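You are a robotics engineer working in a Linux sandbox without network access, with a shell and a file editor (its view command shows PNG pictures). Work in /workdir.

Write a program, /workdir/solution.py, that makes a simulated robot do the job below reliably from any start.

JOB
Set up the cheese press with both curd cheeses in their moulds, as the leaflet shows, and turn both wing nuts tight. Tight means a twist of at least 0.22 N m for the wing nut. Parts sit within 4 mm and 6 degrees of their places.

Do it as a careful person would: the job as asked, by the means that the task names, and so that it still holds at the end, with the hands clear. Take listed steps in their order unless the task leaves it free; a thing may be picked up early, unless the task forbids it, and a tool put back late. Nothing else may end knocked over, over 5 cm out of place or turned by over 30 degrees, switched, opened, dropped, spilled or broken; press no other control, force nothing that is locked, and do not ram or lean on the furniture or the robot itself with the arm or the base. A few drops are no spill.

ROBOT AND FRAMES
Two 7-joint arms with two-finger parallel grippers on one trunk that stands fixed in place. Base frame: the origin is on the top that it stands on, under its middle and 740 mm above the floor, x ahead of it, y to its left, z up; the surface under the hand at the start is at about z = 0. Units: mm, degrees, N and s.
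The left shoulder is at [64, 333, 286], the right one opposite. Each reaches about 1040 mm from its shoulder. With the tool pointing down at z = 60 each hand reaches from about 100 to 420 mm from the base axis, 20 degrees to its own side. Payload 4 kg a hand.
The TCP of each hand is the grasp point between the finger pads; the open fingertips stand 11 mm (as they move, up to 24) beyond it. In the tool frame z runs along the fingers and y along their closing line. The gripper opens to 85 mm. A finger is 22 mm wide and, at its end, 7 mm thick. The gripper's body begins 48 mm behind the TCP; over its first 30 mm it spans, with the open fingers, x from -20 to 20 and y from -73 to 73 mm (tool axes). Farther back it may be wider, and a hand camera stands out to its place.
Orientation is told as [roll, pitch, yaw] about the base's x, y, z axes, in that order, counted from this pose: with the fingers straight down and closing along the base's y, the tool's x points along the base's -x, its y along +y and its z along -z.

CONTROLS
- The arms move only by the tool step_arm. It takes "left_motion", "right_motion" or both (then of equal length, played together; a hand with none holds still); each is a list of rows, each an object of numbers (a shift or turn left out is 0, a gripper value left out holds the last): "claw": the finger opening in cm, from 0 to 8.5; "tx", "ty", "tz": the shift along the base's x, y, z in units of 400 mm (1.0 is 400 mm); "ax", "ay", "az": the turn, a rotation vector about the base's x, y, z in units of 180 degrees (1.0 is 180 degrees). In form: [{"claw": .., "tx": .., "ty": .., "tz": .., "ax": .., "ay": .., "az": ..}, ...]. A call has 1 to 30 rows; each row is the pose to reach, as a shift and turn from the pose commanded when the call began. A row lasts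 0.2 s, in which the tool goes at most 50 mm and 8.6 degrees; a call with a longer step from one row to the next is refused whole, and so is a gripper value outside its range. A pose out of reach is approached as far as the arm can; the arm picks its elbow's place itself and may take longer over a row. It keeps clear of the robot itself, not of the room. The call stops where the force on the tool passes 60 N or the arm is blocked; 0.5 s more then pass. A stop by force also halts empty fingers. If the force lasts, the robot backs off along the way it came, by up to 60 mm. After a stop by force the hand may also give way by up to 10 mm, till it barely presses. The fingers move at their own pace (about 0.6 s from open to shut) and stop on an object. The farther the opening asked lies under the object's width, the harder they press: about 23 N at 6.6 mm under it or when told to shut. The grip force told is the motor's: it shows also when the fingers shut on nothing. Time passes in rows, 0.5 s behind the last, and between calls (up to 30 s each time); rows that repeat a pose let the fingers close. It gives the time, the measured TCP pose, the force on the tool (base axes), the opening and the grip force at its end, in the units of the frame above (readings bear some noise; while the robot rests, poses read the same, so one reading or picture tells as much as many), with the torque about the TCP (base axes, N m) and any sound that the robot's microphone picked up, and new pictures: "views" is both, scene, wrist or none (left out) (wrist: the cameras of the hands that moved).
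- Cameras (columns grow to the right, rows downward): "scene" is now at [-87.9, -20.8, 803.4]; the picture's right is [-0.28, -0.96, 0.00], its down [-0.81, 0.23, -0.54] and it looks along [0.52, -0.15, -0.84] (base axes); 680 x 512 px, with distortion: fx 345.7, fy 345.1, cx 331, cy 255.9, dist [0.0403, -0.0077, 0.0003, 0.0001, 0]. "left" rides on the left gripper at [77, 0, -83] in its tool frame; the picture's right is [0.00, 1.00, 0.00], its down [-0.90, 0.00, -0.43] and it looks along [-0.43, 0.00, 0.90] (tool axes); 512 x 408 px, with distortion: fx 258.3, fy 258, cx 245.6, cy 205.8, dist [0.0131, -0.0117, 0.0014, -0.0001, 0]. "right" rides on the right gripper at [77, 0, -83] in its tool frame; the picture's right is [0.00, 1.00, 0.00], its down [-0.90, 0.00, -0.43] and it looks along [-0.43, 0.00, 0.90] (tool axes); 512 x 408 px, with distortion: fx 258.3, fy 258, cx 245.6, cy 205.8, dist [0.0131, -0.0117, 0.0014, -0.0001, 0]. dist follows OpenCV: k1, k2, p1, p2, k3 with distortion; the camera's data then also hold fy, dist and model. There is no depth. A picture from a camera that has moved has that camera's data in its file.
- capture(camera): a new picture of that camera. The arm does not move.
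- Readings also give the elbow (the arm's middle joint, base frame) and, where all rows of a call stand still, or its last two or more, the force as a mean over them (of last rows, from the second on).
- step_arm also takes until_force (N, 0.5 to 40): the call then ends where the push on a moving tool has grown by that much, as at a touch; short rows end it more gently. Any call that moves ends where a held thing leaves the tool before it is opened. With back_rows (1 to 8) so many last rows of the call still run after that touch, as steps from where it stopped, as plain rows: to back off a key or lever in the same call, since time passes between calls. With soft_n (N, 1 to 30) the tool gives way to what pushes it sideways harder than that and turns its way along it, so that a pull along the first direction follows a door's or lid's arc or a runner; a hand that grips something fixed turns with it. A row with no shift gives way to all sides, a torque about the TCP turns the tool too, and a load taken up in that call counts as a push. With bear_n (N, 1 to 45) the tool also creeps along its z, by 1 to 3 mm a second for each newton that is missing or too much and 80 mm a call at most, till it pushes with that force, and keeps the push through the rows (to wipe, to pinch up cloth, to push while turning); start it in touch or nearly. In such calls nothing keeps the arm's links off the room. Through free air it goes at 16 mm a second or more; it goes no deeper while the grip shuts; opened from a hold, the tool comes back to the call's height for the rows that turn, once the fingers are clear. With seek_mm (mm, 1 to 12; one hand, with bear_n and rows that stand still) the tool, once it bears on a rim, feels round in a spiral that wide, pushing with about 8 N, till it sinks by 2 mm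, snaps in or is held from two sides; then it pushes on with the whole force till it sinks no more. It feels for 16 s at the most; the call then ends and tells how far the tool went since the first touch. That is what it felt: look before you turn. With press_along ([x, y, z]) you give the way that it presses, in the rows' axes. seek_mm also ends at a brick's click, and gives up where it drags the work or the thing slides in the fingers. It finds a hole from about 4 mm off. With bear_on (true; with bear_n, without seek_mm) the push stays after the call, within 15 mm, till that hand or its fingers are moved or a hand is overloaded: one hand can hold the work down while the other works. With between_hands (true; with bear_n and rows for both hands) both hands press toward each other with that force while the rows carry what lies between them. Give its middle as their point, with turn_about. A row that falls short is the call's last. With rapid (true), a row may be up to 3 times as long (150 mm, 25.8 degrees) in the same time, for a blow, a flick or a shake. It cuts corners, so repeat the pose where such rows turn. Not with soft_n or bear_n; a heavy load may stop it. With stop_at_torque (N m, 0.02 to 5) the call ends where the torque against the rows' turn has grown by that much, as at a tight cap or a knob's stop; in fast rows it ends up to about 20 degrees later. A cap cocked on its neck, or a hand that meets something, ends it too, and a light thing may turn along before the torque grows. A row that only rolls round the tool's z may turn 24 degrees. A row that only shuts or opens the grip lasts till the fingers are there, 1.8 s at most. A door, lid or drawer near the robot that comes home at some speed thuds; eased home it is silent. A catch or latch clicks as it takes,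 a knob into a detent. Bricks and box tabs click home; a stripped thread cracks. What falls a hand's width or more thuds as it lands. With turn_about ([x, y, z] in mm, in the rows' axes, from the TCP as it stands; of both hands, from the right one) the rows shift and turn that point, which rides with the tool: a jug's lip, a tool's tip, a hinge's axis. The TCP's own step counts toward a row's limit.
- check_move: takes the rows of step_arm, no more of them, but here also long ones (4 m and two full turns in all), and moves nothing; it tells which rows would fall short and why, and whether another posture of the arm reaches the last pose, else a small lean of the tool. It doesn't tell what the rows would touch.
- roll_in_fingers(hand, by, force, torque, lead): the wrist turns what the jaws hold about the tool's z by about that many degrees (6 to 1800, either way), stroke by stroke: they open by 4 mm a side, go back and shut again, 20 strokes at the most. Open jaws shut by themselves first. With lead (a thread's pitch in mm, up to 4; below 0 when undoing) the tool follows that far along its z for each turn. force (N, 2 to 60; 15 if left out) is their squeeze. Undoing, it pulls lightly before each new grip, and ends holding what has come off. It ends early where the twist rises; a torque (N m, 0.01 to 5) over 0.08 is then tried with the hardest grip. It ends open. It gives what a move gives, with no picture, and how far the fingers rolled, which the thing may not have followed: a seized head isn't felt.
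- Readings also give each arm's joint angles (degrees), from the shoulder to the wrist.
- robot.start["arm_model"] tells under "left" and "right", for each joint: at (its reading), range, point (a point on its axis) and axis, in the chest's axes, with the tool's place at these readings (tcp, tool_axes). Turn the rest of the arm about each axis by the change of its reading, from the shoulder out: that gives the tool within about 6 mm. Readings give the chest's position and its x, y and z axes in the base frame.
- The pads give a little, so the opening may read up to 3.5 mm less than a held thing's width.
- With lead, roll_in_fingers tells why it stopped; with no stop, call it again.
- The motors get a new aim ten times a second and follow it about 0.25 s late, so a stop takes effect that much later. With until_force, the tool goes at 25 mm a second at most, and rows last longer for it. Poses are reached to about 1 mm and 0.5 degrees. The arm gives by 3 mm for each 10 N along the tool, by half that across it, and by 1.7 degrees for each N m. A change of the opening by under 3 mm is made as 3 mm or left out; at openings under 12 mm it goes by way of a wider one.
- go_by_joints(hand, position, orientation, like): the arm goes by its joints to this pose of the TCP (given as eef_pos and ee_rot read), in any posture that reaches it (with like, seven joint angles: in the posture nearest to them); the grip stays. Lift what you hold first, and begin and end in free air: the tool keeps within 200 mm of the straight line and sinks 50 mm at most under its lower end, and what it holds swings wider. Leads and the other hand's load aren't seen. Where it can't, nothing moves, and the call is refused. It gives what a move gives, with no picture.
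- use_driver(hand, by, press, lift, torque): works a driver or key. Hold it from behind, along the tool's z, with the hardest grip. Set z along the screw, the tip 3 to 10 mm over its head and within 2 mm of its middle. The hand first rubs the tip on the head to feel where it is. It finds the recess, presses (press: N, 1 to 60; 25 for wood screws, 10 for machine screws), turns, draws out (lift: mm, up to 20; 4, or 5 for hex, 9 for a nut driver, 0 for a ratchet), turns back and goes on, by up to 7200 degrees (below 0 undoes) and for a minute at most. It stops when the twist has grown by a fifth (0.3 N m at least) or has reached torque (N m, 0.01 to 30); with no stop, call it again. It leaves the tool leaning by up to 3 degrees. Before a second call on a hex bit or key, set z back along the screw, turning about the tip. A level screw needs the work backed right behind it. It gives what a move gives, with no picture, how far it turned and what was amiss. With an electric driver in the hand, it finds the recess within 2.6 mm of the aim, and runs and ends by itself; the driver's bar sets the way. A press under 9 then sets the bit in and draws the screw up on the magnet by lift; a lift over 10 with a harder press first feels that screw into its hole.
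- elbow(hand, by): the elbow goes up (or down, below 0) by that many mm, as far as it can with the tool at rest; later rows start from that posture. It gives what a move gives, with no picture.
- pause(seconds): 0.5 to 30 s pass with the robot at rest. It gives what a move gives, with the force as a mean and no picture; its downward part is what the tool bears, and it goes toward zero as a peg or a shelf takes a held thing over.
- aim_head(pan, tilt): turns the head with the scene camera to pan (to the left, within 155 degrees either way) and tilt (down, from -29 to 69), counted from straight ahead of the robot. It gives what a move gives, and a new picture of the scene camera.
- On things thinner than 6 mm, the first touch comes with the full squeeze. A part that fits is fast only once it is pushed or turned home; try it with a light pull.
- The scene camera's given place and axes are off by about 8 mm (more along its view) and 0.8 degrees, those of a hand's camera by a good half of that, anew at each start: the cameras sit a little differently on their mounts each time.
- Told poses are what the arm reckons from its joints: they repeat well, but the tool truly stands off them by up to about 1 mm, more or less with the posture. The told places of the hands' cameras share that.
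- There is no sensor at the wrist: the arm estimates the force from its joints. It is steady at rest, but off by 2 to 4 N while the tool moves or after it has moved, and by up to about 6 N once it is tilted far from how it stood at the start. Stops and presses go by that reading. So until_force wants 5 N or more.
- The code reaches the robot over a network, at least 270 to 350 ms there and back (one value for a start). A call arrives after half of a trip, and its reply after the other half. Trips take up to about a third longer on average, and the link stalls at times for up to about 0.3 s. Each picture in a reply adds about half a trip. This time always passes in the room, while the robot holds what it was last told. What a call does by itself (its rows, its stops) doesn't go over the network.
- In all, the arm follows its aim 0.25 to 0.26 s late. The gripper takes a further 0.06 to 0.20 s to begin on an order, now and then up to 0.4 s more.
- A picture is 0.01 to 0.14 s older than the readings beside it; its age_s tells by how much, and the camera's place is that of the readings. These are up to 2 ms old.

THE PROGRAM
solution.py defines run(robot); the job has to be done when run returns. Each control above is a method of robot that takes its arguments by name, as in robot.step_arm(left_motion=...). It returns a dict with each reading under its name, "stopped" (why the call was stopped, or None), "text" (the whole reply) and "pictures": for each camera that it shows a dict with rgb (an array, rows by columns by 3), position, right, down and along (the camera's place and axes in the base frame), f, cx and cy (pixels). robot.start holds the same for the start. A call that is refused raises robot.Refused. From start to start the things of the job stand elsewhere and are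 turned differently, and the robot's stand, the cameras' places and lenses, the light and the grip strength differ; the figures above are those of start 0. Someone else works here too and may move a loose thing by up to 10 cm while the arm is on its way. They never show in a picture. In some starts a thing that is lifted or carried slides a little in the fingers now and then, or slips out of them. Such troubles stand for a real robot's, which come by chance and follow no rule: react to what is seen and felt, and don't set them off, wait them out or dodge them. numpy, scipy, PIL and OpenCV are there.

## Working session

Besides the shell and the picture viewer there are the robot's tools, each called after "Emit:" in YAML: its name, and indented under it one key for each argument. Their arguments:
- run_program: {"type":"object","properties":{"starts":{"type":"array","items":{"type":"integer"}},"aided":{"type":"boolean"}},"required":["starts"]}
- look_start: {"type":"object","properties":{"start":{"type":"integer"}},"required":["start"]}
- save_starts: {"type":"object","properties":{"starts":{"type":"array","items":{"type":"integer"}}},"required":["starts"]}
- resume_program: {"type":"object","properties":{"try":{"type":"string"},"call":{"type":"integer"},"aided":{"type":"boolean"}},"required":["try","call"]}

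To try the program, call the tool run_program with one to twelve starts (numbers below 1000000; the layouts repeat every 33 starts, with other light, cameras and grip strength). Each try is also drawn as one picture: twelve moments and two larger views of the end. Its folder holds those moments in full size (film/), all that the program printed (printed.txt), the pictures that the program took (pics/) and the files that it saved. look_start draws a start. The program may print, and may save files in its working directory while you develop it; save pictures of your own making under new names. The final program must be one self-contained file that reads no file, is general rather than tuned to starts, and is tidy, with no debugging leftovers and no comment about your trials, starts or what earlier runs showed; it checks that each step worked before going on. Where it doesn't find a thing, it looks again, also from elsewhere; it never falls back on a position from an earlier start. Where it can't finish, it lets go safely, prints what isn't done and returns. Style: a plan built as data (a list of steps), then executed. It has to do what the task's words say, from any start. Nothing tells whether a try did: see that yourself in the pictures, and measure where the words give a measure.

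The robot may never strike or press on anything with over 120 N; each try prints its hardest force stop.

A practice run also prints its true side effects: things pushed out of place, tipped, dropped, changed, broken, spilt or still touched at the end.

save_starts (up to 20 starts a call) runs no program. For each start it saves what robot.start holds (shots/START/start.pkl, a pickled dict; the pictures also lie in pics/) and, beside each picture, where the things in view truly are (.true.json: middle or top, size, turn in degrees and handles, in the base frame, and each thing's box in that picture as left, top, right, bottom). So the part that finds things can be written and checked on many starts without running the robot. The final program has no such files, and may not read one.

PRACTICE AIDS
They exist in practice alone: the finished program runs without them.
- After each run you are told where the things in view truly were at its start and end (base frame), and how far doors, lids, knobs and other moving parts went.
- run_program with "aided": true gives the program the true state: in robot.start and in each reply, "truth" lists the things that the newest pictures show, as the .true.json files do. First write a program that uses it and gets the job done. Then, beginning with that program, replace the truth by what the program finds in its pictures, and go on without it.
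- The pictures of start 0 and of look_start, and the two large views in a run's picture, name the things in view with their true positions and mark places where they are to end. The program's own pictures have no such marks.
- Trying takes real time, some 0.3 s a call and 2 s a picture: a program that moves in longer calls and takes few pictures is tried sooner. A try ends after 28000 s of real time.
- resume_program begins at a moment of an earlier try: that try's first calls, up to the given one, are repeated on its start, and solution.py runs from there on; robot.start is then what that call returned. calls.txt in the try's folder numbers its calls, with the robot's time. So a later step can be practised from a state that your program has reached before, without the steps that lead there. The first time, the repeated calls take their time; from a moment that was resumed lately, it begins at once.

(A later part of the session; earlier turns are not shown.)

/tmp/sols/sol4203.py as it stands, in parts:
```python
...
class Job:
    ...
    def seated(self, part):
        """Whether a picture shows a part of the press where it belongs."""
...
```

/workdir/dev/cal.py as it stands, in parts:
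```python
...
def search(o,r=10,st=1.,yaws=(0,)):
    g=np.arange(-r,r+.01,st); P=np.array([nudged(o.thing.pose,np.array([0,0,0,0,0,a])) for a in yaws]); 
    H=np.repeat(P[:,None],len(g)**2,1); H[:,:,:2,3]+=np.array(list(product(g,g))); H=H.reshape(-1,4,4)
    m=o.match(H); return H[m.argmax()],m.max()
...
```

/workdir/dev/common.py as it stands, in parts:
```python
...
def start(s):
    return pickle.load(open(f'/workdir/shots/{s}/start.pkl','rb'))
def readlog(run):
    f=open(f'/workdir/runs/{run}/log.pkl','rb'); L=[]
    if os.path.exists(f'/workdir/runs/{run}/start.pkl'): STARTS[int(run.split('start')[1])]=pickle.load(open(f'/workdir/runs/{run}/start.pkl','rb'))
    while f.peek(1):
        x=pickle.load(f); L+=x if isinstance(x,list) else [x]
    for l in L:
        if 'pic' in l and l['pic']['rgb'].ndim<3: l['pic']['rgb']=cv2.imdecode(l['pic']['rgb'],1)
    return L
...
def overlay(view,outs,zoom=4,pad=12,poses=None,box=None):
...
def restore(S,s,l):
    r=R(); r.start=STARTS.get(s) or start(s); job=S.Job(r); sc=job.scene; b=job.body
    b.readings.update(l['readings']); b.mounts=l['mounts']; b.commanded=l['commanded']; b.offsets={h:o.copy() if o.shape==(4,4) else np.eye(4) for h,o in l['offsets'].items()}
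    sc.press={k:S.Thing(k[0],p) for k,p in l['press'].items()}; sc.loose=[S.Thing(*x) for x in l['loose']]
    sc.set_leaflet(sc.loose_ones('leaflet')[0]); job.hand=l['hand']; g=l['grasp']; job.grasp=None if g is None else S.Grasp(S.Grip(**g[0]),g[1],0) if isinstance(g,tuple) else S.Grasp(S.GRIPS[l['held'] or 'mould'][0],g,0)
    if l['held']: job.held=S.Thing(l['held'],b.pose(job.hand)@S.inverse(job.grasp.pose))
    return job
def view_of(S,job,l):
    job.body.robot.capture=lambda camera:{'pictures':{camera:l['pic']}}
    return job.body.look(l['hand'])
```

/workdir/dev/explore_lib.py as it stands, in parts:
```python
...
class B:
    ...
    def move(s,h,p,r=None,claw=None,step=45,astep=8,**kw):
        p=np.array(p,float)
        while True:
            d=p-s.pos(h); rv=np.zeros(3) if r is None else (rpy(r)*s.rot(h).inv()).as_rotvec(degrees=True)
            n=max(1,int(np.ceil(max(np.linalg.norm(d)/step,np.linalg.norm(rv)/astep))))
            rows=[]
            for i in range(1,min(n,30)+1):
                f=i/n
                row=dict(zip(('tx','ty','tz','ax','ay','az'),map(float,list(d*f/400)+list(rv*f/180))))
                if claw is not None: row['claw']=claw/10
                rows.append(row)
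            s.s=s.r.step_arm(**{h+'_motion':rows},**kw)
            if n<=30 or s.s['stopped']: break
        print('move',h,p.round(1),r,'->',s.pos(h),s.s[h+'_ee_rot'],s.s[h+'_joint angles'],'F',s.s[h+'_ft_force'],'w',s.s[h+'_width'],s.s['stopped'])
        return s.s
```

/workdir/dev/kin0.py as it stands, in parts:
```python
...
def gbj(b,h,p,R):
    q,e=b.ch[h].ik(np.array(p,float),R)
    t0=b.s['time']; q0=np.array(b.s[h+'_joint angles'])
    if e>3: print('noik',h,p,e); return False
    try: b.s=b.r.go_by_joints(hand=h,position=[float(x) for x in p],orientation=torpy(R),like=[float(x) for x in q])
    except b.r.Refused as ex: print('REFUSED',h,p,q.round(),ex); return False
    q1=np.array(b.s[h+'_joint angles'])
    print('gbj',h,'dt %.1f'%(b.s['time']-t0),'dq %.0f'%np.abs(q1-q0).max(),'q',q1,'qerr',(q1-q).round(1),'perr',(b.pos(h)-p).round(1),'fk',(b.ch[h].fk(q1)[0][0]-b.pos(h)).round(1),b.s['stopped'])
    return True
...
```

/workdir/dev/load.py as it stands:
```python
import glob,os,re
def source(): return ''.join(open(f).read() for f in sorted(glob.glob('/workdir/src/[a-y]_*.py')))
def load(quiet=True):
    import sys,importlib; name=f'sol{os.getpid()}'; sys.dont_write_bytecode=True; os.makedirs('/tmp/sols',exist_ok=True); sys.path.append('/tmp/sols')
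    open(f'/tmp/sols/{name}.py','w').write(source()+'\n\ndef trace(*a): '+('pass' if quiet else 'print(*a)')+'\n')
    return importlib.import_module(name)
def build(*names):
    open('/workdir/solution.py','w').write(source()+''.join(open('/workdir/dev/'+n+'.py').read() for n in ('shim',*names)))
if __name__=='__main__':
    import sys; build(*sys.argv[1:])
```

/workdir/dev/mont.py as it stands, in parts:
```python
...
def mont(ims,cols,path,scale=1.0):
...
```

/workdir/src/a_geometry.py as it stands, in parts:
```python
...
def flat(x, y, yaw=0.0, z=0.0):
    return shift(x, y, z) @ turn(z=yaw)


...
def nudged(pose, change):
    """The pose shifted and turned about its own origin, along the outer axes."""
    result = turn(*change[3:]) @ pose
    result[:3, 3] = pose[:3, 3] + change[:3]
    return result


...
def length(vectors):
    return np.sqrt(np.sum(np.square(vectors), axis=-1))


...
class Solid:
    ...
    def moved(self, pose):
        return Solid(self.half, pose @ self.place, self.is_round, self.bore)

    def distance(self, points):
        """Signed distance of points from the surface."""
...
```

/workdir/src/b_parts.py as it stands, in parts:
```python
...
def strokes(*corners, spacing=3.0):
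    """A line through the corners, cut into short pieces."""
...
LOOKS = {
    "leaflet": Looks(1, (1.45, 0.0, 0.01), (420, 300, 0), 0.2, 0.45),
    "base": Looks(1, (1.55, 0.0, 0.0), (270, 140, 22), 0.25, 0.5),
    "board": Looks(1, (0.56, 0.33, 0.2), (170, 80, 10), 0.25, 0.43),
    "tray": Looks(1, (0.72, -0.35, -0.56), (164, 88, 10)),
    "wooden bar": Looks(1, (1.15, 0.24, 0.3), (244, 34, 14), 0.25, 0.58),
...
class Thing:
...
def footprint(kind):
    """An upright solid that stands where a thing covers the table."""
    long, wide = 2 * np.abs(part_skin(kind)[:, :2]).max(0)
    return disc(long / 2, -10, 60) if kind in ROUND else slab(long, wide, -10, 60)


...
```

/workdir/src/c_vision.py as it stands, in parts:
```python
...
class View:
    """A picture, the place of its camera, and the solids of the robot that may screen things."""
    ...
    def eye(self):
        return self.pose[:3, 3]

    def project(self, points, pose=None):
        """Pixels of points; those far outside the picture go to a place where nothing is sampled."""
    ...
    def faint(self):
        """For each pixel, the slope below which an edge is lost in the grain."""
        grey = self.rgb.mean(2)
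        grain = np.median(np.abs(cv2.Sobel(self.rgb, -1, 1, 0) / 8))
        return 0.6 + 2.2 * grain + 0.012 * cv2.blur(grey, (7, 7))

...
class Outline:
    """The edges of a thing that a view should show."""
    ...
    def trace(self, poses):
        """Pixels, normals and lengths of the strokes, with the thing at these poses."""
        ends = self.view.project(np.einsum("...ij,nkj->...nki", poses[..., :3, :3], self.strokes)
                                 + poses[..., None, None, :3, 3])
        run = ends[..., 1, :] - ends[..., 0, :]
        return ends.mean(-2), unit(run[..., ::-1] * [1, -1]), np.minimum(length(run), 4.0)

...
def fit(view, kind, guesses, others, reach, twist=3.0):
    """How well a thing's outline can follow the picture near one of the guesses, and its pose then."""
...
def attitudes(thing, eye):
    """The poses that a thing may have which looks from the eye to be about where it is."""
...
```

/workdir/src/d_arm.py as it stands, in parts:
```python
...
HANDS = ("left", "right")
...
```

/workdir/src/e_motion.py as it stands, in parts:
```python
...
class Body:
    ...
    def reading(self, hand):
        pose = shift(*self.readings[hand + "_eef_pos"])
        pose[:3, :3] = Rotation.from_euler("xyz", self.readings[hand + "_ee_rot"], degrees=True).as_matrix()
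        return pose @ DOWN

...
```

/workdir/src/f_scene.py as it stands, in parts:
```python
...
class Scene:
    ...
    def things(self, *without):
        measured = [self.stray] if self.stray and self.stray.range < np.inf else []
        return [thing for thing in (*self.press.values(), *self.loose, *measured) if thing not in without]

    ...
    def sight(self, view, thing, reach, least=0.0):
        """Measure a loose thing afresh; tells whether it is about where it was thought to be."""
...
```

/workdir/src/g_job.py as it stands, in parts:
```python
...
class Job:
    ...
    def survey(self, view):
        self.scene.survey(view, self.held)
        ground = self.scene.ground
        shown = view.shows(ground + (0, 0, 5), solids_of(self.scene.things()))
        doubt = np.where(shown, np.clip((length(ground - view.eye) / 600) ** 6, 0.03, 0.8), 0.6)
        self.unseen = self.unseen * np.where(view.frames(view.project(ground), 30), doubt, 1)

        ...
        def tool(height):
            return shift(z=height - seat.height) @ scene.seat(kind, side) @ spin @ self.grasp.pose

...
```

```bash
cd /workdir; grep -n -i "spring\|^ROUND" src/*.py | cut -c1-200; sed -n '/^def edges_of/,/^def [a-z_]*(.*):$/p' src/b_parts.py; grep -n "picture" runs/041_start241/trace.txt | awk -F'[: ]' '$2>=550 && $2<=690' | tr '\n' ';'; cat dev/common.py; ls runs/037_start225 runs/038_start224
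```

```text
src/b_parts.py:22:    "spring": [disc(10, 0, 24, bore=7.5)],
src/b_parts.py:63:    "spring": [ring(9.6, z) for z in (0.4, 6, 12, 18, 23.6)] + [ring(7.7, z) for z in (0.2, 23.8)],
src/b_parts.py:75:    "spring": [(9.8, 0, 23, 0, 0)],
src/b_parts.py:93:ROUND, BARS = ("mould", "cheese", "follower", "spring"), ("wooden bar", "red bar")
src/b_parts.py:94:EITHER_WAY_UP = ("cheese", "spring", *BARS)
src/b_parts.py:118:    "spring": Looks(2, None, (0, 22, 15), 0.28, 0.3),
src/b_parts.py:121:                ("mould", "wing nut"), ("spring",))
src/b_parts.py:138:    "mould": Tumble(0.47, 38, (0, 90, 180), range(0, 181, 20), alike=("leaflet", "spring")),
src/b_parts.py:142:    "spring": Tumble(0.32, 25, (0, 90), range(0, 91, 22), alike=("leaflet", "mould")),
src/b_parts.py:168:    "spring": [Grip(20, 14.5, 5)],
src/b_parts.py:191:    "spring": diameters(20, 14.5, 12, 7, 17) + faces(24, 18),
src/f_scene.py:22:    "spring": Seat("base", POST_SPAN, 109.5, POST_TOP, (12, 22, 12), 11),
src/h_plan.py:12:LEAFLET_ORDER = ("tray", "mould", "cheese", "follower", "wooden bar", "spring", "red bar", "wing nut")
def edges_of(kind, eye):
    """The sharp edges of a part, and the flanks of its cylinders as seen from the eye."""
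    edges = list(EDGES[kind])
    for radius, z0, z1, x, y in FLANKS.get(kind, ()):
        distance = np.hypot(eye[0] - x, eye[1] - y)
        if distance > radius:
            for angle in np.arctan2(eye[1] - y, eye[0] - x) + np.arccos(radius / distance) * np.array(SIDES):
                foot = np.array([x + radius * np.cos(angle), y + radius * np.sin(angle), 0])
                edges.append(strokes(foot + (0, 0, z0), foot + (0, 0, z1)))
    return np.vstack(edges)


ANY_TURN, HALF_TURNS = tuple(range(0, 360, 15)), (0, 180)
ROUND, BARS = ("mould", "cheese", "follower", "spring"), ("wooden bar", "red bar")
EITHER_WAY_UP = ("cheese", "spring", *BARS)


@dataclass(frozen=True)
class Looks:
    """How a kind of thing is picked out in a picture."""
    count: int
    colour: tuple       # brightness, redness and yellowness against the table; None: grey and rich in edges
    face: tuple         # length, width and height of the face that shows it; no length: a disc
    hint: float = 0.25  # the least likeness of that face over its surroundings
    match: float = 0.45  # the least agreement of its outline with the picture


LOOKS = {
    "leaflet": Looks(1, (1.45, 0.0, 0.01), (420, 300, 0), 0.2, 0.45),
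    "base": Looks(1, (1.55, 0.0, 0.0), (270, 140, 22), 0.25, 0.5),
    "board": Looks(1, (0.56, 0.33, 0.2), (170, 80, 10), 0.25, 0.43),
    "tray": Looks(1, (0.72, -0.35, -0.56), (164, 88, 10)),
    "wooden bar": Looks(1, (1.15, 0.24, 0.3), (244, 34, 14), 0.25, 0.58),
    "red bar": Looks(1, (0.8, 1.1, 0.02), (244, 28, 10), 0.25, 0.55),
    "cheese": Looks(2, (1.7, 0.04, 0.24), (0, 50, 34), 0.25, 0.38),
    "follower": Looks(2, (1.1, 0.24, 0.3), (0, 52, 14)),
    "mould": Looks(2, None, (0, 66, 40), 0.13, 0.5),
    "wing nut": Looks(2, (0.67, 0.22, 0.46), (0, 20, 9), 0.25, 0.32),
    "spring": Looks(2, None, (0, 22, 15), 0.28, 0.3),
}
SEARCH_ORDER = (("leaflet",), ("base",), ("board", "tray", "wooden bar", "red bar"), ("cheese", "follower"),
                ("mould", "wing nut"), ("spring",))


@dataclass(frozen=True)
class Tumble:
    """How a kind of part may lie after a fall; it is tilted about its x axis, sloped about y, and then turned."""
    match: float        # the least evidence for it in close pictures
    tipping: float      # the tilt from which it is sure to fall upright
    lying: tuple        # the tilts at which it rests on a level top
    tilts: tuple        # those that it may have where it leans on something
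    slopes: tuple = (0,)
    turns: tuple = range(0, 360, 20)
    alike: tuple = ()   # the kinds that it could be mistaken for


TUMBLES = {
    "tray": Tumble(0.5, 15, (0,), (-12, 0, 12), (0,), range(0, 180, 8)),
    "mould": Tumble(0.47, 38, (0, 90, 180), range(0, 181, 20), alike=("leaflet", "spring")),
    "cheese": Tumble(0.55, 38, (0, 90), range(0, 91, 18), alike=("leaflet",)),
    "follower": Tumble(0.55, 50, (0, 90, 124.5, 180), range(0, 181, 20), alike=("leaflet", "wooden bar")),
    "wooden bar": Tumble(0.5, 57, (0, 90), range(0, 180, 45), range(-36, 37, 9), (-6, 0, 6), ("follower",)),
    "spring": Tumble(0.32, 25, (0, 90), range(0, 91, 22), alike=("leaflet", "mould")),
    "red bar": Tumble(0.5, 57, (0, 90), range(0, 180, 45), range(-36, 37, 9), (-6, 0, 6)),
    "wing nut": Tumble(0.37, 32, (0, 90, 135), range(0, 181, 30), (-25, 0, 25), alike=("leaflet", "follower")),
}


@dataclass(frozen=True)
class Grip:
    """A way for the fingers to take a kind of part."""
    width: float                # of the part between the pads
    asked: float                # the opening asked for; the smaller, the harder the squeeze
    tips: float                 # height of the fingertips over the part's foot
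    spot: tuple = (0, 0, 0)     # where on the part they close, and how they are turned
    toll: float = 0.0           # how much less it is liked than the best one
    firm: bool = True           # whether it will do for setting the part into the press
    play: float = 18.0          # how much wider than the part the fingers come down


BAR_SPOTS = (((-15, 0, 0), 0), ((-60, 0, 0), 3), ((55, 0, 0), 3))
GRIPS = {
    "tray": [Grip(2.7, 0, 6, (0, s * 42.6, 0)) for s in SIDES]
    + [Grip(2.7, 0, 6, (s * 80.6, 0, 90), 3, False) for s in SIDES],
    "mould": [Grip(60, 55.5, 25)],
    "cheese": [Grip(51, 48.3, 15)],
    "follower": [Grip(28, 20, 13.5)],
    "wooden bar": [Grip(34, 20, 3, *spot) for spot in BAR_SPOTS],
    "spring": [Grip(20, 14.5, 5)],
    "red bar": [Grip(28, 14, 2.5, *spot) for spot in BAR_SPOTS],
    "wing nut": [Grip(17.4, 0, 2.5, (0, 0, yaw), abs(yaw) / 12) for yaw in (0, 20, -20)]
    + [Grip(45, 30, 7, (0, 0, 90 + yaw), 1 + abs(yaw) / 12, False) for yaw in (0, 15, -15)],
}


def diameters(width, asked, *heights):
407:556 picture 63 call 198;416:562 picture 64 call 200;420:569 picture 65 call 204;423:574 picture 66 call 206;426:577 picture 67 call 208;430:591 picture 68 call 213;435:604 picture 69 call 216;441:608 picture 70 call 218;445:616 picture 71 call 222;448:622 picture 72 call 224;451:624 picture 73 call 226;455:638 picture 74 call 231;461:653 picture 75 call 235;465:656 picture 76 call 237;469:663 picture 77 call 241;472:670 picture 78 call 243;475:672 picture 79 call 245;479:686 picture 80 call 250;STARTS={}
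import os,json,pickle,numpy as np,cv2
def truth(s):
    return json.load(open(f'/workdir/shots/{s%33}/pics/000_scene.true.json'))['things']
def start(s):
    return pickle.load(open(f'/workdir/shots/{s}/start.pkl','rb'))
def readlog(run):
    f=open(f'/workdir/runs/{run}/log.pkl','rb'); L=[]
    if os.path.exists(f'/workdir/runs/{run}/start.pkl'): STARTS[int(run.split('start')[1])]=pickle.load(open(f'/workdir/runs/{run}/start.pkl','rb'))
    while f.peek(1):
        x=pickle.load(f); L+=x if isinstance(x,list) else [x]
    for l in L:
        if 'pic' in l and l['pic']['rgb'].ndim<3: l['pic']['rgb']=cv2.imdecode(l['pic']['rgb'],1)
    return L
NAMES={'cheese press base':'base','whey tray':'tray','wooden press bar':'wooden bar','red top bar':'red bar','cheese mould':'mould','curd cheese':'cheese','wooden follower':'follower','press spring':'spring','wing nut':'wing nut','curd board':'board','cheese press leaflet':'leaflet'}
def things_of(S,truth):
    return [S.Thing(NAMES[t['name']],S.flat(*t['centre'][:2],t['yaw'],max(0,t['foot_top_z'][0]))) for t in truth]
def overlay(view,outs,zoom=4,pad=12,poses=None,box=None):
    tr=[o.trace(o.thing.pose if poses is None else p)[0] for o,p in zip(outs,poses or outs)]
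    al=np.vstack(tr)
    if box is None:
        lo=np.maximum(al.min(0)-pad,0).astype(int); hi=np.minimum(al.max(0)+pad,view.rgb.shape[1::-1]).astype(int)
    else: lo,hi=np.array(box[:2]),np.array(box[2:])
    if zoom>20: zoom=zoom/max(hi-lo)
    im=view.rgb[lo[1]:hi[1],lo[0]:hi[0]]; im=(255*(im/np.percentile(im,99.7)).clip(0,1)**0.8).astype(np.uint8)
    im=cv2.resize(im,None,fx=zoom,fy=zoom,interpolation=cv2.INTER_CUBIC)
    for p in (al-lo+.5)*zoom-.5: cv2.circle(im,(int(p[0]*16),int(p[1]*16)),16,(0,255,0),-1,cv2.LINE_AA,4)
    return im
class R: pass
def restore(S,s,l):
    r=R(); r.start=STARTS.get(s) or start(s); job=S.Job(r); sc=job.scene; b=job.body
    b.readings.update(l['readings']); b.mounts=l['mounts']; b.commanded=l['commanded']; b.offsets={h:o.copy() if o.shape==(4,4) else np.eye(4) for h,o in l['offsets'].items()}
    sc.press={k:S.Thing(k[0],p) for k,p in l['press'].items()}; sc.loose=[S.Thing(*x) for x in l['loose']]
    sc.set_leaflet(sc.loose_ones('leaflet')[0]); job.hand=l['hand']; g=l['grasp']; job.grasp=None if g is None else S.Grasp(S.Grip(**g[0]),g[1],0) if isinstance(g,tuple) else S.Grasp(S.GRIPS[l['held'] or 'mould'][0],g,0)
    if l['held']: job.held=S.Thing(l['held'],b.pose(job.hand)@S.inverse(job.grasp.pose))
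    return job
def view_of(S,job,l):
    job.body.robot.capture=lambda camera:{'pictures':{camera:l['pic']}}
    return job.body.look(l['hand'])
runs/037_start225:
calls.txt
film.png
log.pkl
printed.txt
solution.py
start.pkl
trace.txt

runs/038_start224:
calls.txt
film.png
log.pkl
printed.txt
solution.py
start.pkl
trace.txt
```

```bash
cd /workdir; sed -n 1,160p src/b_parts.py
```

```text
# ------------------------------------------------------------------ the parts

SLAB_TOP, POST_TOP, POST_SPAN, RING_SPAN = 22.0, 161.0, 102.0, 40.0
SIDES = (-1, 1)
PINS = [(a * x, b * y) for x, y in ((87.6, 25), (55, 49.6)) for a in SIDES for b in SIDES]
LEAFLET_FACE = shift(0, -96, 4) @ turn(x=60)

SOLIDS = {
    "base": [slab(270, 140, 0, SLAB_TOP)]
    + [disc(4, SLAB_TOP, POST_TOP, s * POST_SPAN) for s in SIDES]
    + [disc(3.6, SLAB_TOP, 32, x, y) for x, y in PINS],
    "tray": [slab(164, 88, 0, 3)]
    + [block((-78, 78), (s * 41.3, s * 44), (0, 18)) for s in SIDES]
    + [block((s * 79.3, s * 82), (-40, 40), (0, 18)) for s in SIDES]
    + [disc(34, 3, 8.6, s * RING_SPAN, bore=31.3) for s in SIDES],
    "mould": [disc(30, 0, 48, bore=27.8), disc(29, 0, 4)],
    "cheese": [disc(25.2, 1, 31.5), disc(23.2, 0, 34)],
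    "follower": [disc(25.8, 0, 11), disc(13.8, 10, 28)],
    "wooden bar": [slab(244, 34, 0, 16)],
    "spring": [disc(10, 0, 24, bore=7.5)],
    "red bar": [slab(244, 28, 0, 12)],
    "wing nut": [disc(8.7, 0, 11, bore=4)]
    + [block((s * x0, s * x1), (-2.3, 2.3), zs) for s in SIDES for x0, x1, zs in ((8, 16, (4, 13)), (16, 22, (7, 17)))],
    "board": [slab(170, 80, 0, 10)],
    "leaflet": [block((-210, 210), (0, 302), (-8, 0), LEAFLET_FACE), block((-210, 210), (-80, 97), (0, 8))],
}


def strokes(*corners, spacing=3.0):
    """A line through the corners, cut into short pieces."""
    pieces = []
    for start, end in zip(corners, corners[1:]):
        points = np.linspace(start, end, int(np.ceil(length(np.subtract(end, start)) / spacing)) + 1)
        pieces.append(np.stack([points[:-1], points[1:]], 1))
    return np.vstack(pieces)


def ring(radius, z, x=0.0, y=0.0):
    count = max(14, int(2.1 * radius))
    angles = np.linspace(0, 2 * np.pi, count + 1)
    points = np.c_[np.cos(angles), np.sin(angles), 0 * angles] * radius / np.cos(np.pi / count) + (x, y, z)
    return np.stack([points[:-1], points[1:]], 1)


def border(long, wide, z, corner=2.0):
    """The four sides of a level rectangle, without its corners."""
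    x, y = long / 2, wide / 2
    return np.vstack([strokes((corner - x, s * y, z), (x - corner, s * y, z), spacing=4) for s in SIDES]
                     + [strokes((s * x, corner - y, z), (s * x, y - corner, z)) for s in SIDES])


WING = np.array([(9, 0, 11.4), (18.2, 0, 17.4), (22.8, 0, 14.9), (22.8, 0, 9.8), (18.5, 0, 5.2), (9, 0, 2.6)])
EDGES = {
    "base": [border(269.2, 139, 22.2), border(270, 140, 0)] + [ring(3.05, 160.6, s * POST_SPAN) for s in SIDES],
    "tray": [border(163.2, 87.2, 17.7, 8), border(158.6, 82.6, 17.7, 8), border(164, 87, 0, 8)]
    + [ring(radius, 8.6, s * RING_SPAN) for s in SIDES for radius in (34, 31.3)],
    "mould": [ring(30, 48), ring(27.8, 48), ring(29.7, 0), ring(27.8, 4)],
    "cheese": [ring(23.15, 33.8), ring(25.4, 31), ring(24.7, 0)],
    "follower": [ring(25.6, 0.8), ring(25.3, 11), ring(13.3, 27.8)],
    "wooden bar": [border(244, 34, 15.7), border(244, 34, 0)] + [ring(4.85, 15.7, s * POST_SPAN) for s in SIDES],
    "spring": [ring(9.6, z) for z in (0.4, 6, 12, 18, 23.6)] + [ring(7.7, z) for z in (0.2, 23.8)],
    "red bar": [border(244, 28, 11.6), border(244, 28.4, 0)] + [ring(4.85, 11.6, s * POST_SPAN) for s in SIDES],
    "wing nut": [ring(radius, z) for radius in (8.6, 3.95) for z in (0, 10.8)]
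    + [strokes(*WING * (s, 1, 1) + (0, 2.25 * t, 0)) for s in SIDES for t in SIDES],
    "board": [border(170, 80, 10), border(170, 80, 0)],
    "leaflet": [carry(LEAFLET_FACE @ shift(y=150), border(420, 300, 0))[::2]],
}
FLANKS = {
    "base": [(3.9, 24, 158, s * POST_SPAN, 0) for s in SIDES] + [(3.6, 23, 28, x, y) for x, y in PINS],
    "mould": [(30.1, 0, 48, 0, 0)],
    "cheese": [(25.5, 3, 31, 0, 0)],
    "follower": [(25.8, 0, 10, 0, 0), (13.9, 11, 27, 0, 0)],
    "spring": [(9.8, 0, 23, 0, 0)],
    "wing nut": [(8.6, 0, 10, 0, 0)],
}


def edges_of(kind, eye):
    """The sharp edges of a part, and the flanks of its cylinders as seen from the eye."""
    edges = list(EDGES[kind])
    for radius, z0, z1, x, y in FLANKS.get(kind, ()):
        distance = np.hypot(eye[0] - x, eye[1] - y)
        if distance > radius:
            for angle in np.arctan2(eye[1] - y, eye[0] - x) + np.arccos(radius / distance) * np.array(SIDES):
                foot = np.array([x + radius * np.cos(angle), y + radius * np.sin(angle), 0])
                edges.append(strokes(foot + (0, 0, z0), foot + (0, 0, z1)))
    return np.vstack(edges)


ANY_TURN, HALF_TURNS = tuple(range(0, 360, 15)), (0, 180)
ROUND, BARS = ("mould", "cheese", "follower", "spring"), ("wooden bar", "red bar")
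EITHER_WAY_UP = ("cheese", "spring", *BARS)


@dataclass(frozen=True)
class Looks:
    """How a kind of thing is picked out in a picture."""
    count: int
    colour: tuple       # brightness, redness and yellowness against the table; None: grey and rich in edges
    face: tuple         # length, width and height of the face that shows it; no length: a disc
    hint: float = 0.25  # the least likeness of that face over its surroundings
    match: float = 0.45  # the least agreement of its outline with the picture


LOOKS = {
    "leaflet": Looks(1, (1.45, 0.0, 0.01), (420, 300, 0), 0.2, 0.45),
    "base": Looks(1, (1.55, 0.0, 0.0), (270, 140, 22), 0.25, 0.5),
    "board": Looks(1, (0.56, 0.33, 0.2), (170, 80, 10), 0.25, 0.43),
    "tray": Looks(1, (0.72, -0.35, -0.56), (164, 88, 10)),
    "wooden bar": Looks(1, (1.15, 0.24, 0.3), (244, 34, 14), 0.25, 0.58),
    "red bar": Looks(1, (0.8, 1.1, 0.02), (244, 28, 10), 0.25, 0.55),
    "cheese": Looks(2, (1.7, 0.04, 0.24), (0, 50, 34), 0.25, 0.38),
    "follower": Looks(2, (1.1, 0.24, 0.3), (0, 52, 14)),
    "mould": Looks(2, None, (0, 66, 40), 0.13, 0.5),
    "wing nut": Looks(2, (0.67, 0.22, 0.46), (0, 20, 9), 0.25, 0.32),
    "spring": Looks(2, None, (0, 22, 15), 0.28, 0.3),
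}
SEARCH_ORDER = (("leaflet",), ("base",), ("board", "tray", "wooden bar", "red bar"), ("cheese", "follower"),
                ("mould", "wing nut"), ("spring",))


@dataclass(frozen=True)
class Tumble:
    """How a kind of part may lie after a fall; it is tilted about its x axis, sloped about y, and then turned."""
    match: float        # the least evidence for it in close pictures
    tipping: float      # the tilt from which it is sure to fall upright
    lying: tuple        # the tilts at which it rests on a level top
    tilts: tuple        # those that it may have where it leans on something
    slopes: tuple = (0,)
    turns: tuple = range(0, 360, 20)
    alike: tuple = ()   # the kinds that it could be mistaken for


TUMBLES = {
    "tray": Tumble(0.5, 15, (0,), (-12, 0, 12), (0,), range(0, 180, 8)),
    "mould": Tumble(0.47, 38, (0, 90, 180), range(0, 181, 20), alike=("leaflet", "spring")),
    "cheese": Tumble(0.55, 38, (0, 90), range(0, 91, 18), alike=("leaflet",)),
    "follower": Tumble(0.55, 50, (0, 90, 124.5, 180), range(0, 181, 20), alike=("leaflet", "wooden bar")),
    "wooden bar": Tumble(0.5, 57, (0, 90), range(0, 180, 45), range(-36, 37, 9), (-6, 0, 6), ("follower",)),
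    "spring": Tumble(0.32, 25, (0, 90), range(0, 91, 22), alike=("leaflet", "mould")),
    "red bar": Tumble(0.5, 57, (0, 90), range(0, 180, 45), range(-36, 37, 9), (-6, 0, 6)),
    "wing nut": Tumble(0.37, 32, (0, 90, 135), range(0, 181, 30), (-25, 0, 25), alike=("leaflet", "follower")),
}


@dataclass(frozen=True)
class Grip:
    """A way for the fingers to take a kind of part."""
    width: float                # of the part between the pads
    asked: float                # the opening asked for; the smaller, the harder the squeeze
    tips: float                 # height of the fingertips over the part's foot
    spot: tuple = (0, 0, 0)     # where on the part they close, and how they are turned
    toll: float = 0.0           # how much less it is liked than the best one
    firm: bool = True           # whether it will do for setting the part into the press
    play: float = 18.0          # how much wider than the part the fingers come down


BAR_SPOTS = (((-15, 0, 0), 0), ((-60, 0, 0), 3), ((55, 0, 0), 3))
```

```bash
cd /workdir/dev; cat > c71.py <<'E'
from common import *; from load import load; from mont import mont
S=load(); L=readlog('041_start241'); ims=[]
for i,(x,y) in ((63,(413,-475)),(69,(413,-475)),(70,(413,-475)),(69,(215,-529)),(75,(215,-529)),(76,(215,-529))):
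    job=restore(S,241,L[i]); v=view_of(S,job,L[i]); t=S.Thing('spring',S.flat(x,y))
    m,p=S.fit(v,'spring',[t.pose],[],6); o=S.Outline(v,S.Thing('spring',p)); print(i,m,p[:3,3],S.length(p[:3,3]-v.eye),v.faint.mean())
    c=v.project(np.array([x,y,12.])).astype(int); r=int(7000/S.length(p[:3,3]-v.eye)); box=(max(0,c[0]-r),max(0,c[1]-r),c[0]+r,c[1]+r)
    a=overlay(v,[o],300,box=box); o.strokes=o.strokes[:1]; ims+=[overlay(v,[o],300,box=box),a]
mont(ims,4,'/workdir/v/s241.png')
E
python3 c71.py; ls ../runs/*/log.pkl | wc -l; du -shc ../runs/*/log.pkl | tail -1; nproc; free -g | head -2
```

```text
63 0.36914426554756574 [ 4.14487061e+02 -4.76718829e+02  8.68024454e-03] 245.50661070556114 3.098581
69 0.30337394987504607 [ 4.13074838e+02 -4.75403453e+02  1.65281380e-03] 210.2226655665938 3.0812728
70 0.38140956449251356 [ 4.12038907e+02 -4.73380671e+02 -8.90551117e-04] 159.83332869851472 3.002795
69 0.33975466016479877 [ 2.18381676e+02 -5.27451326e+02  1.63979291e-03] 302.1664578445248 3.0812728
75 0.3629573421967346 [ 2.15348267e+02 -5.32322674e+02 -1.04169467e-04] 218.41863245962983 3.2430797
76 0.2714084439539658 [ 2.14256082e+02 -5.29656065e+02 -2.24425245e-03] 167.8341866198088 3.0988803
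101
1.2G	total
2
               total        used        free      shared  buff/cache   available
Mem:               3           0           3           0           0           3
```

View /workdir/v/s241.png

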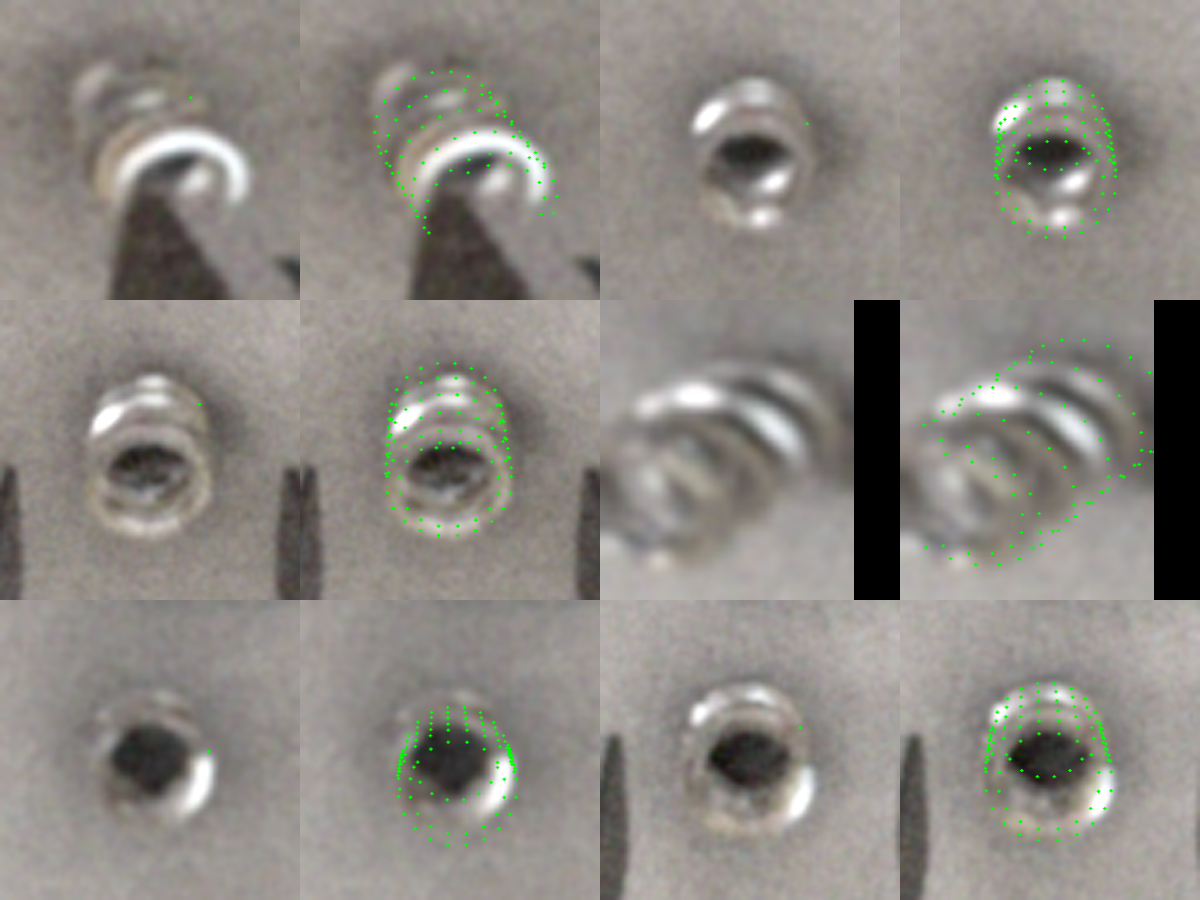

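```bash
cd /workdir/dev; cat > c72.py <<'E'
import glob,re,numpy as np,collections
first=collections.defaultdict(list); second=collections.defaultdict(list); held=collections.defaultdict(list); seated=collections.defaultdict(list)
for f in sorted(glob.glob('/workdir/runs/0[2-4]*/trace.txt')):
    L=open(f).read().splitlines()
    for i,l in enumerate(L):
        m=re.search(r'FETCH (.+?) -?\d',l)
        if m:
            k=m.group(1); pics=[j for j in range(i,min(i+80,len(L))) if ' picture ' in L[j]][:2]
            for j,d in zip(pics,(first,second)):
                m2=re.search(rf'  sight {k} (-?[\d.]+)',L[j+1]) if j+1<len(L) else None
                if m2: d[k].append(float(m2.group(1)))
                else: break
        m=re.search(r'  seated (.+?) (-?[\d.]+)',l)
        if m: seated[m.group(1)].append(float(m.group(2)))
        m=re.search(r'  held (.+?) \[\s*(-?[\d.]+)',l)
        if m: held[m.group(1)].append(float(m.group(2)))
from load import load
S=load()
for k in first:
    print(k,'thr',round(0.85*S.LOOKS[k].match,2),'n',len(first[k]),'med',np.median(first[k])); print('  first',*sorted(first[k])[:26]); print('  second',*sorted(second[k])[:12]); print('  seated thr',round(.6*S.LOOKS[k].match,2),*sorted(seated[k])[:10]); print('  held',*sorted(held[k])[:10])
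E
python3 c72.py; cat > c73.py <<'E'
from common import *; from load import load; import glob,re
S=load(); rng=np.random.default_rng(0); null={k:[] for k in('spring','wing nut','mould','cheese')}; off=[]
for f in sorted(glob.glob('/workdir/runs/0[2-4]*/trace.txt'))[-30:]:
    run=f.split('/')[-2]; T=open(f).read().splitlines(); idx=[]
    for i,l in enumerate(T):
        if 'FETCH spring' in l:
            idx+=[int(re.search(r'picture (\d+)',x).group(1)) for x in T[i:i+60] if ' picture ' in x][:1]
    if not idx: continue
    try: L=readlog(run)
    except Exception as e: continue
    s=int(run.split('start')[1])
    for i in idx[:2]:
        job=restore(S,s,L[i]); v=view_of(S,job,L[i]); th=job.scene.things(); c=v.tool[:2,3]
        for _ in range(5):
            p=c+rng.uniform(-70,70,2)
            if min(S.footprint(t.kind).moved(t.pose).distance(np.r_[p,5.]) for t in th)<40: continue
            for k in ('spring','wing nut'):
                t=S.Thing(k,S.flat(*p))
                if S.Outline(v,t,th).share>0.9: null[k].append(S.fit(v,k,S.attitudes(t,v.eye),th,12)[0])
for k in ('spring','wing nut'): print(k,len(null[k]),np.round(np.percentile(null[k],[50,90,97,100]),2))
E
timeout 550 python3 c73.py
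```

```text
tray thr 0.38 n 52 med 0.79
  first 0.71 0.71 0.73 0.73 0.73 0.73 0.74 0.74 0.75 0.75 0.76 0.76 0.76 0.76 0.76 0.78 0.78 0.78 0.78 0.78 0.78 0.78 0.78 0.79 0.79 0.79
  second -0.01 0.01 0.04 0.15 0.67 0.67 0.68 0.69 0.7 0.7 0.71 0.72
  seated thr 0.27 0.66 0.67 0.68 0.7 0.7 0.72 0.73 0.73 0.73 0.74
  held 0.33 0.5 0.54 0.56 0.56 0.57 0.59 0.62 0.63 0.64
mould thr 0.42 n 112 med 0.8
  first 0.71 0.72 0.72 0.73 0.73 0.73 0.73 0.73 0.74 0.74 0.74 0.74 0.75 0.75 0.75 0.75 0.76 0.76 0.76 0.76 0.76 0.76 0.77 0.77 0.77 0.77
  second 0.0 0.01 0.03 0.03 0.04 0.06 0.55 0.56 0.58 0.58 0.58 0.59
  seated thr 0.3 0.56 0.57 0.6 0.63 0.64 0.65 0.65 0.66 0.66 0.66
  held 0.45 0.46 0.46 0.47 0.47 0.47 0.48 0.48 0.49 0.49
cheese thr 0.32 n 114 med 0.74
  first 0.6 0.62 0.64 0.64 0.66 0.66 0.66 0.67 0.67 0.67 0.67 0.67 0.67 0.67 0.68 0.69 0.7 0.7 0.7 0.7 0.7 0.7 0.7 0.7 0.71 0.71
  second 0.01 0.43 0.43 0.44 0.45 0.47 0.47 0.48 0.48 0.48 0.48 0.49
  seated thr 0.23 0.63 0.64 0.68 0.7 0.7 0.7 0.73 0.74 0.74 0.78
  held 0.03 0.04 0.1 0.13 0.15 0.19 0.29 0.32 0.32 0.36
follower thr 0.38 n 108 med 0.69
  first 0.56 0.56 0.56 0.56 0.58 0.58 0.59 0.59 0.59 0.59 0.59 0.59 0.6 0.6 0.61 0.61 0.61 0.61 0.62 0.62 0.62 0.62 0.63 0.63 0.63 0.63
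  second 0.01 0.01 0.02 0.02 0.04 0.05 0.43 0.44 0.48 0.48 0.48 0.49
  seated thr 0.27 0.66 0.67 0.67 0.68 0.68 0.68 0.68 0.69 0.7 0.7
  held 0.35 0.36 0.36 0.36 0.37 0.38 0.38 0.38 0.38 0.39
wooden bar thr 0.49 n 56 med 0.9
  first 0.78 0.8 0.81 0.81 0.84 0.84 0.85 0.85 0.86 0.86 0.86 0.87 0.87 0.87 0.87 0.87 0.87 0.87 0.88 0.88 0.88 0.88 0.89 0.89 0.89 0.89
  second 0.77 0.78 0.8 0.8 0.81 0.81 0.81 0.83 0.83 0.83 0.84 0.84
  seated thr 0.35 0.6 0.63 0.64 0.65 0.65 0.66 0.66 0.67 0.67 0.68
  held 0.56 0.58 0.59 0.59 0.6 0.61 0.61 0.62 0.62 0.63
spring thr 0.26 n 119 med 0.53
  first 0.0 0.08 0.27 0.29 0.3 0.31 0.32 0.36 0.36 0.36 0.36 0.37 0.4 0.4 0.41 0.41 0.41 0.42 0.42 0.43 0.43 0.43 0.43 0.43 0.44 0.44
  second 0.0 0.0 0.01 0.28 0.31 0.34 0.34 0.36 0.37 0.38 0.39 0.39
  seated thr 0.18 0.22 0.32 0.32 0.33 0.34 0.36 0.36 0.37 0.38 0.38
  held 0.27 0.3 0.3 0.32 0.32 0.32 0.32 0.33 0.33 0.34
red bar thr 0.47 n 51 med 0.84
  first 0.7 0.7 0.75 0.76 0.77 0.77 0.77 0.78 0.78 0.79 0.79 0.79 0.8 0.8 0.82 0.82 0.82 0.82 0.83 0.83 0.83 0.83 0.83 0.84 0.84 0.84
  second 0.65 0.7 0.73 0.74 0.76 0.77 0.77 0.78 0.78 0.78 0.78 0.79
  seated thr 0.33 0.56 0.57 0.58 0.58 0.61 0.61 0.63 0.64 0.65 0.66
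  held 0.61 0.63 0.65 0.66 0.67 0.68 0.68 0.68 0.69 0.7
wing nut thr 0.27 n 111 med 0.58
  first 0.29 0.32 0.46 0.48 0.5 0.52 0.52 0.52 0.52 0.52 0.52 0.53 0.53 0.53 0.53 0.53 0.53 0.53 0.53 0.54 0.54 0.54 0.54 0.55 0.55 0.55
  second 0.01 0.22 0.24 0.5 0.51 0.52 0.52 0.54 0.54 0.54 0.54 0.54
  seated thr 0.19 0.33 0.33 0.38 0.39 0.39 0.4 0.43 0.44 0.44 0.45
  held 0.19 0.24 0.26 0.27 0.28 0.31 0.32 0.32 0.33 0.33
spring 97 [0.01 0.09 0.15 0.21]
wing nut 96 [0.02 0.12 0.14 0.15]
```

```bash
cd /workdir/dev; cat > t_spring.py <<'E'

def run(robot):
    print(list(robot.start['pictures']))
    mounts={'left':[4.84,1.59,-0.96,-0.17,-0.33,0.19],'right':[-4.74,0.94,-3.65,0.05,0.34,-0.07]}
    for hand in HANDS:
        pics=([robot.start['pictures'][hand]] if hand in robot.start['pictures'] else [])+[robot.capture(camera=hand)['pictures'][hand] for _ in range(2)]
        for p in pics:
            v=View(p,nudged(np.eye(4),np.array(mounts[hand])))
            if length(v.eye[:2]-(413,-475))<200:
                m,pose=fit(v,'spring',[flat(413,-475)],[],12); print(hand,v.eye,round(m,3),pose[:3,3])
                cv2.imwrite('spring.png',np.asarray(p['rgb'])[:,:,::-1])
E
python3 load.py t_spring; grep -n "class Thing" -A12 ../src/b_parts.py; sed -n '/def whim/,/def free_places/p' ../src/g_job.py; grep -n "whim\|doubt(\|\.lost\b" ../src/*.py; grep -n "Thing(" ../src/c_x_fallen.py
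```

```text
199:class Thing:
200-    kind: str
201-    pose: np.ndarray
202-    range: float = np.inf   # from how far it was last measured
203-    sure: bool = True       # whether a picture has shown it beyond doubt
204-
205-    @property
206-    def solids(self):
207-        return [solid.moved(self.pose) for solid in SOLIDS[self.kind]]
208-
209-    @property
210-    def skin(self):
211-        return carry(self.pose, part_skin(self.kind))
    def whim(self, part):
        """A toll by chance that grows with each miss at a part, so that other ways get their turn."""
        return self.random.uniform(0, 30 * self.scene.doubt(part))

    def transfer(self, part, pose, side, working):
        """The best way to take a part from a pose straight to its seat, or None."""
        options = []
        for grasp, hand in product(grasps(part.kind), HANDS):
            if grasp.grip.firm and all(option.cost > 2 + grasp.toll for option in options):
                picks = self.table_lanes(hand, part, pose, grasp)
                seats = picks and self.seat_lanes(hand, part.kind, side, grasp)
                if seats:
                    cost = picks[0].cost + seats[0].cost + grasp.toll + 0.4 * (hand != working) + self.whim(part)
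                    options.append(Transfer(cost, part, hand, grasp, picks[0]))
        return min(options, key=lambda option: option.cost, default=None)

    def free_places(self, part, near):
../src/f_scene.py:43:        self.lost, self.refuted, self.faint = {}, [], []
../src/f_scene.py:83:            self.lost[thing.kind] = thing.pose[:3, 3]
../src/f_scene.py:135:    def doubt(self, part):
../src/f_scene.py:147:        fits = sorted(((merit - self.doubt(part), part) for merit, part in fits), key=first, reverse=True)
../src/f_scene.py:161:        if merit - min(self.doubt(part), 0.05) < TUMBLES[part.kind].match:
../src/f_scene.py:162:            self.faint.append((merit - self.doubt(part), part))
../src/g_job.py:168:    def whim(self, part):
../src/g_job.py:170:        return self.random.uniform(0, 30 * self.scene.doubt(part))
../src/g_job.py:180:                    cost = picks[0].cost + seats[0].cost + grasp.toll + 0.4 * (hand != working) + self.whim(part)
../src/g_job.py:219:            grasp.toll += self.whim(part)
../src/g_job.py:480:        scene, near = self.scene, self.scene.lost.pop(kind, None)
../src/g_job.py:522:            scene.lost[kind] = near[:3, 3]
28:        return [Outline(view, Thing(self.kind, pose), self.others) for view in self.views]
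90:        return merit, Thing(self.kind, squared(self.kind, pose), length(pose[:3, 3] - self.views[0].eye))
115:                      Thing(kind, flat(*point[:2], yaw_of(place), point[2] - height_of(kind) / 2))))
```

Emit:
resume_program:
  try: "040_start241"
  call: 294

```text
start 241: the program ran to its end; ended at 807 s after 4 calls; force stops 0; side effects: none; picture: runs/042_start241/film.png
truly, at the start (base frame, mm): cheese press base middle [293.0, -167.0, 80.0], turned -86.0 degrees; whey tray middle [255.0, 110.0, 9.0], turned -90.0 degrees; wooden press bar middle [332.0, -446.0, 8.0], turned -92.0 degrees; red top bar middle [407.0, -302.0, 6.0], turned 91.0 degrees; cheese mould middle [441.0, -105.0, 24.0], turned -69.0 degrees; curd cheese middle [148.0, -171.0, 17.0], turned -22.0 degrees; wooden follower middle [471.0, 331.0, 14.0], turned -74.0 degrees; cheese mould middle [432.0, 179.0, 24.0], turned -4.0 degrees; curd cheese middle [423.0, -671.0, 17.0], turned -129.0 degrees; wooden follower middle [144.0, 241.0, 14.0], turned 152.0 degrees; press spring middle [413.0, -475.0, 12.0], turned -57.0 degrees; wing nut middle [412.0, 41.0, 9.0], turned 6.0 degrees; wing nut middle [125.0, 77.0, 9.0], turned 137.0 degrees; cheese press leaflet middle [595.0, -126.0, 133.0], turned -89.0 degrees; curd board middle [250.0, -415.0, 5.0], turned -90.0 degrees
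truly, at the end (base frame, mm): cheese press base middle [293.0, -167.0, 80.0], turned -86.0 degrees; whey tray middle [294.0, -167.0, 33.0], turned 94.0 degrees; wooden press bar middle [294.0, -167.0, 102.0], turned -86.0 degrees; red top bar middle [407.0, -302.0, 6.0], turned 91.0 degrees; cheese mould middle [296.0, -206.0, 52.0], turned -65.0 degrees; wooden follower middle [296.0, -205.0, 80.0], turned -71.0 degrees; press spring middle [286.0, -67.0, 122.0], turned 102.0 degrees; cheese mould middle [292.0, -128.0, 52.0], turned -90.0 degrees; wooden follower middle [292.0, -128.0, 80.0], turned 155.0 degrees; press spring middle [413.0, -475.0, 12.0], turned -57.0 degrees; wing nut middle [412.0, 41.0, 9.0], turned 6.0 degrees; wing nut middle [125.0, 77.0, 9.0], turned 137.0 degrees; curd board middle [250.0, -415.0, 5.0], turned -90.0 degrees; cheese press leaflet middle [595.0, -126.0, 133.0], turned -89.0 degrees
['right']
right [ 416.24 -551.63  195.8 ] 0.427 [ 412.99 -473.28   -0.01]
right [ 416.14 -551.84  195.9 ] 0.45 [ 413.14 -472.34   -0.  ]
right [ 416.14 -551.84  195.9 ] 0.444 [ 413.13 -472.14    0.  ]
```

```bash
cd /workdir/dev; ls ../runs/042_start241/pics; sed -n 225,281p ../runs/040_start241/calls.txt | sed 's/go_by_joints/go/; s/step_arm/step/; s/ s / /' | tr '\n' ';'; echo; cat > c74.py <<'E'
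from common import *; from load import load; from mont import mont; import glob
from PIL import Image
np.set_printoptions(precision=2,suppress=True)
S=load(False); L=readlog('041_start241')
fs=sorted(glob.glob('/workdir/runs/042_start241/pics/*right.json'))
st=pickle.load(open('/workdir/runs/042_start241/start.pkl','rb'))
for f in fs[-3:-1]:
  for sure in (False,True):
    p=json.load(open(f)); p['rgb']=np.array(Image.open(f[:-5]+'.png').convert('RGB')); print(f,sure,np.round(p['position']),np.round(p['along'],2))
    job=restore(S,241,L[74]); job.body.readings.update(st); job.body.commanded={h:job.body.reading(h) for h in S.HANDS}
    v=view_of(S,job,dict(hand='right',pic=p)); sc=job.scene
    part=S.Thing('spring',S.flat(*v.tool[:2,3]),300,sure); print(part.pose[:3,3])
    sc.loose=[t for t in sc.loose if t.kind!='spring']+[part]
    print(sc.sight(v,part,12),part.sure); sc.survey(v); print(part in sc.loose,[(t.kind,t.pose[:2,3],t.sure) for t in sc.loose if t.kind=='spring'])
E
python3 c74.py | cut -c1-170
```

```text
334_right.json
334_right.png
335_left.json
335_left.png
336_left.json
336_left.png
337_right.json
337_right.png
338_right.json
338_right.png
225 606.5 capture;226 610.0 step;227 613.1 step;228 614.8 step;229 617.1 step;230 620.1 go;231 620.5 capture;232 628.8 go;233 629.2 capture;234 649.3 go;235 649.7 capture;236 654.2 step;237 654.6 capture;238 657.2 step;239 659.1 step;240 661.4 step;241 661.8 capture;242 665.1 go;243 668.0 go;244 668.4 capture;245 671.0 step;246 671.4 capture;247 678.3 step;248 680.2 step;249 683.3 step;250 685.2 step;251 685.6 capture;252 686.9 step;253 698.0 go;254 698.4 capture;255 702.0 step;256 702.4 capture;257 705.0 step;258 706.9 step;259 709.3 step;260 709.7 capture;261 714.2 go;262 717.7 go;263 718.0 capture;264 719.9 step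;265 720.3 capture;266 726.5 step;267 728.4 step;268 731.1 step;269 733.1 step;270 733.4 capture;271 734.8 step;272 738.4 go;273 738.8 capture;274 744.2 go;275 747.5 go;276 747.9 capture;277 753.2 go;278 753.6 capture;279 760.0 go;280 760.4 capture;281 763.9 step;Traceback (most recent call last):
  File "/workdir/dev/c74.py", line 6, in <module>
    st=pickle.load(open('/workdir/runs/042_start241/start.pkl','rb'))
                   ~~~~^^^^^^^^^^^^^^^^^^^^^^^^^^^^^^^^^^^^^^^^^^^^^
FileNotFoundError: [Errno 2] No such file or directory: '/workdir/runs/042_start241/start.pkl'
```

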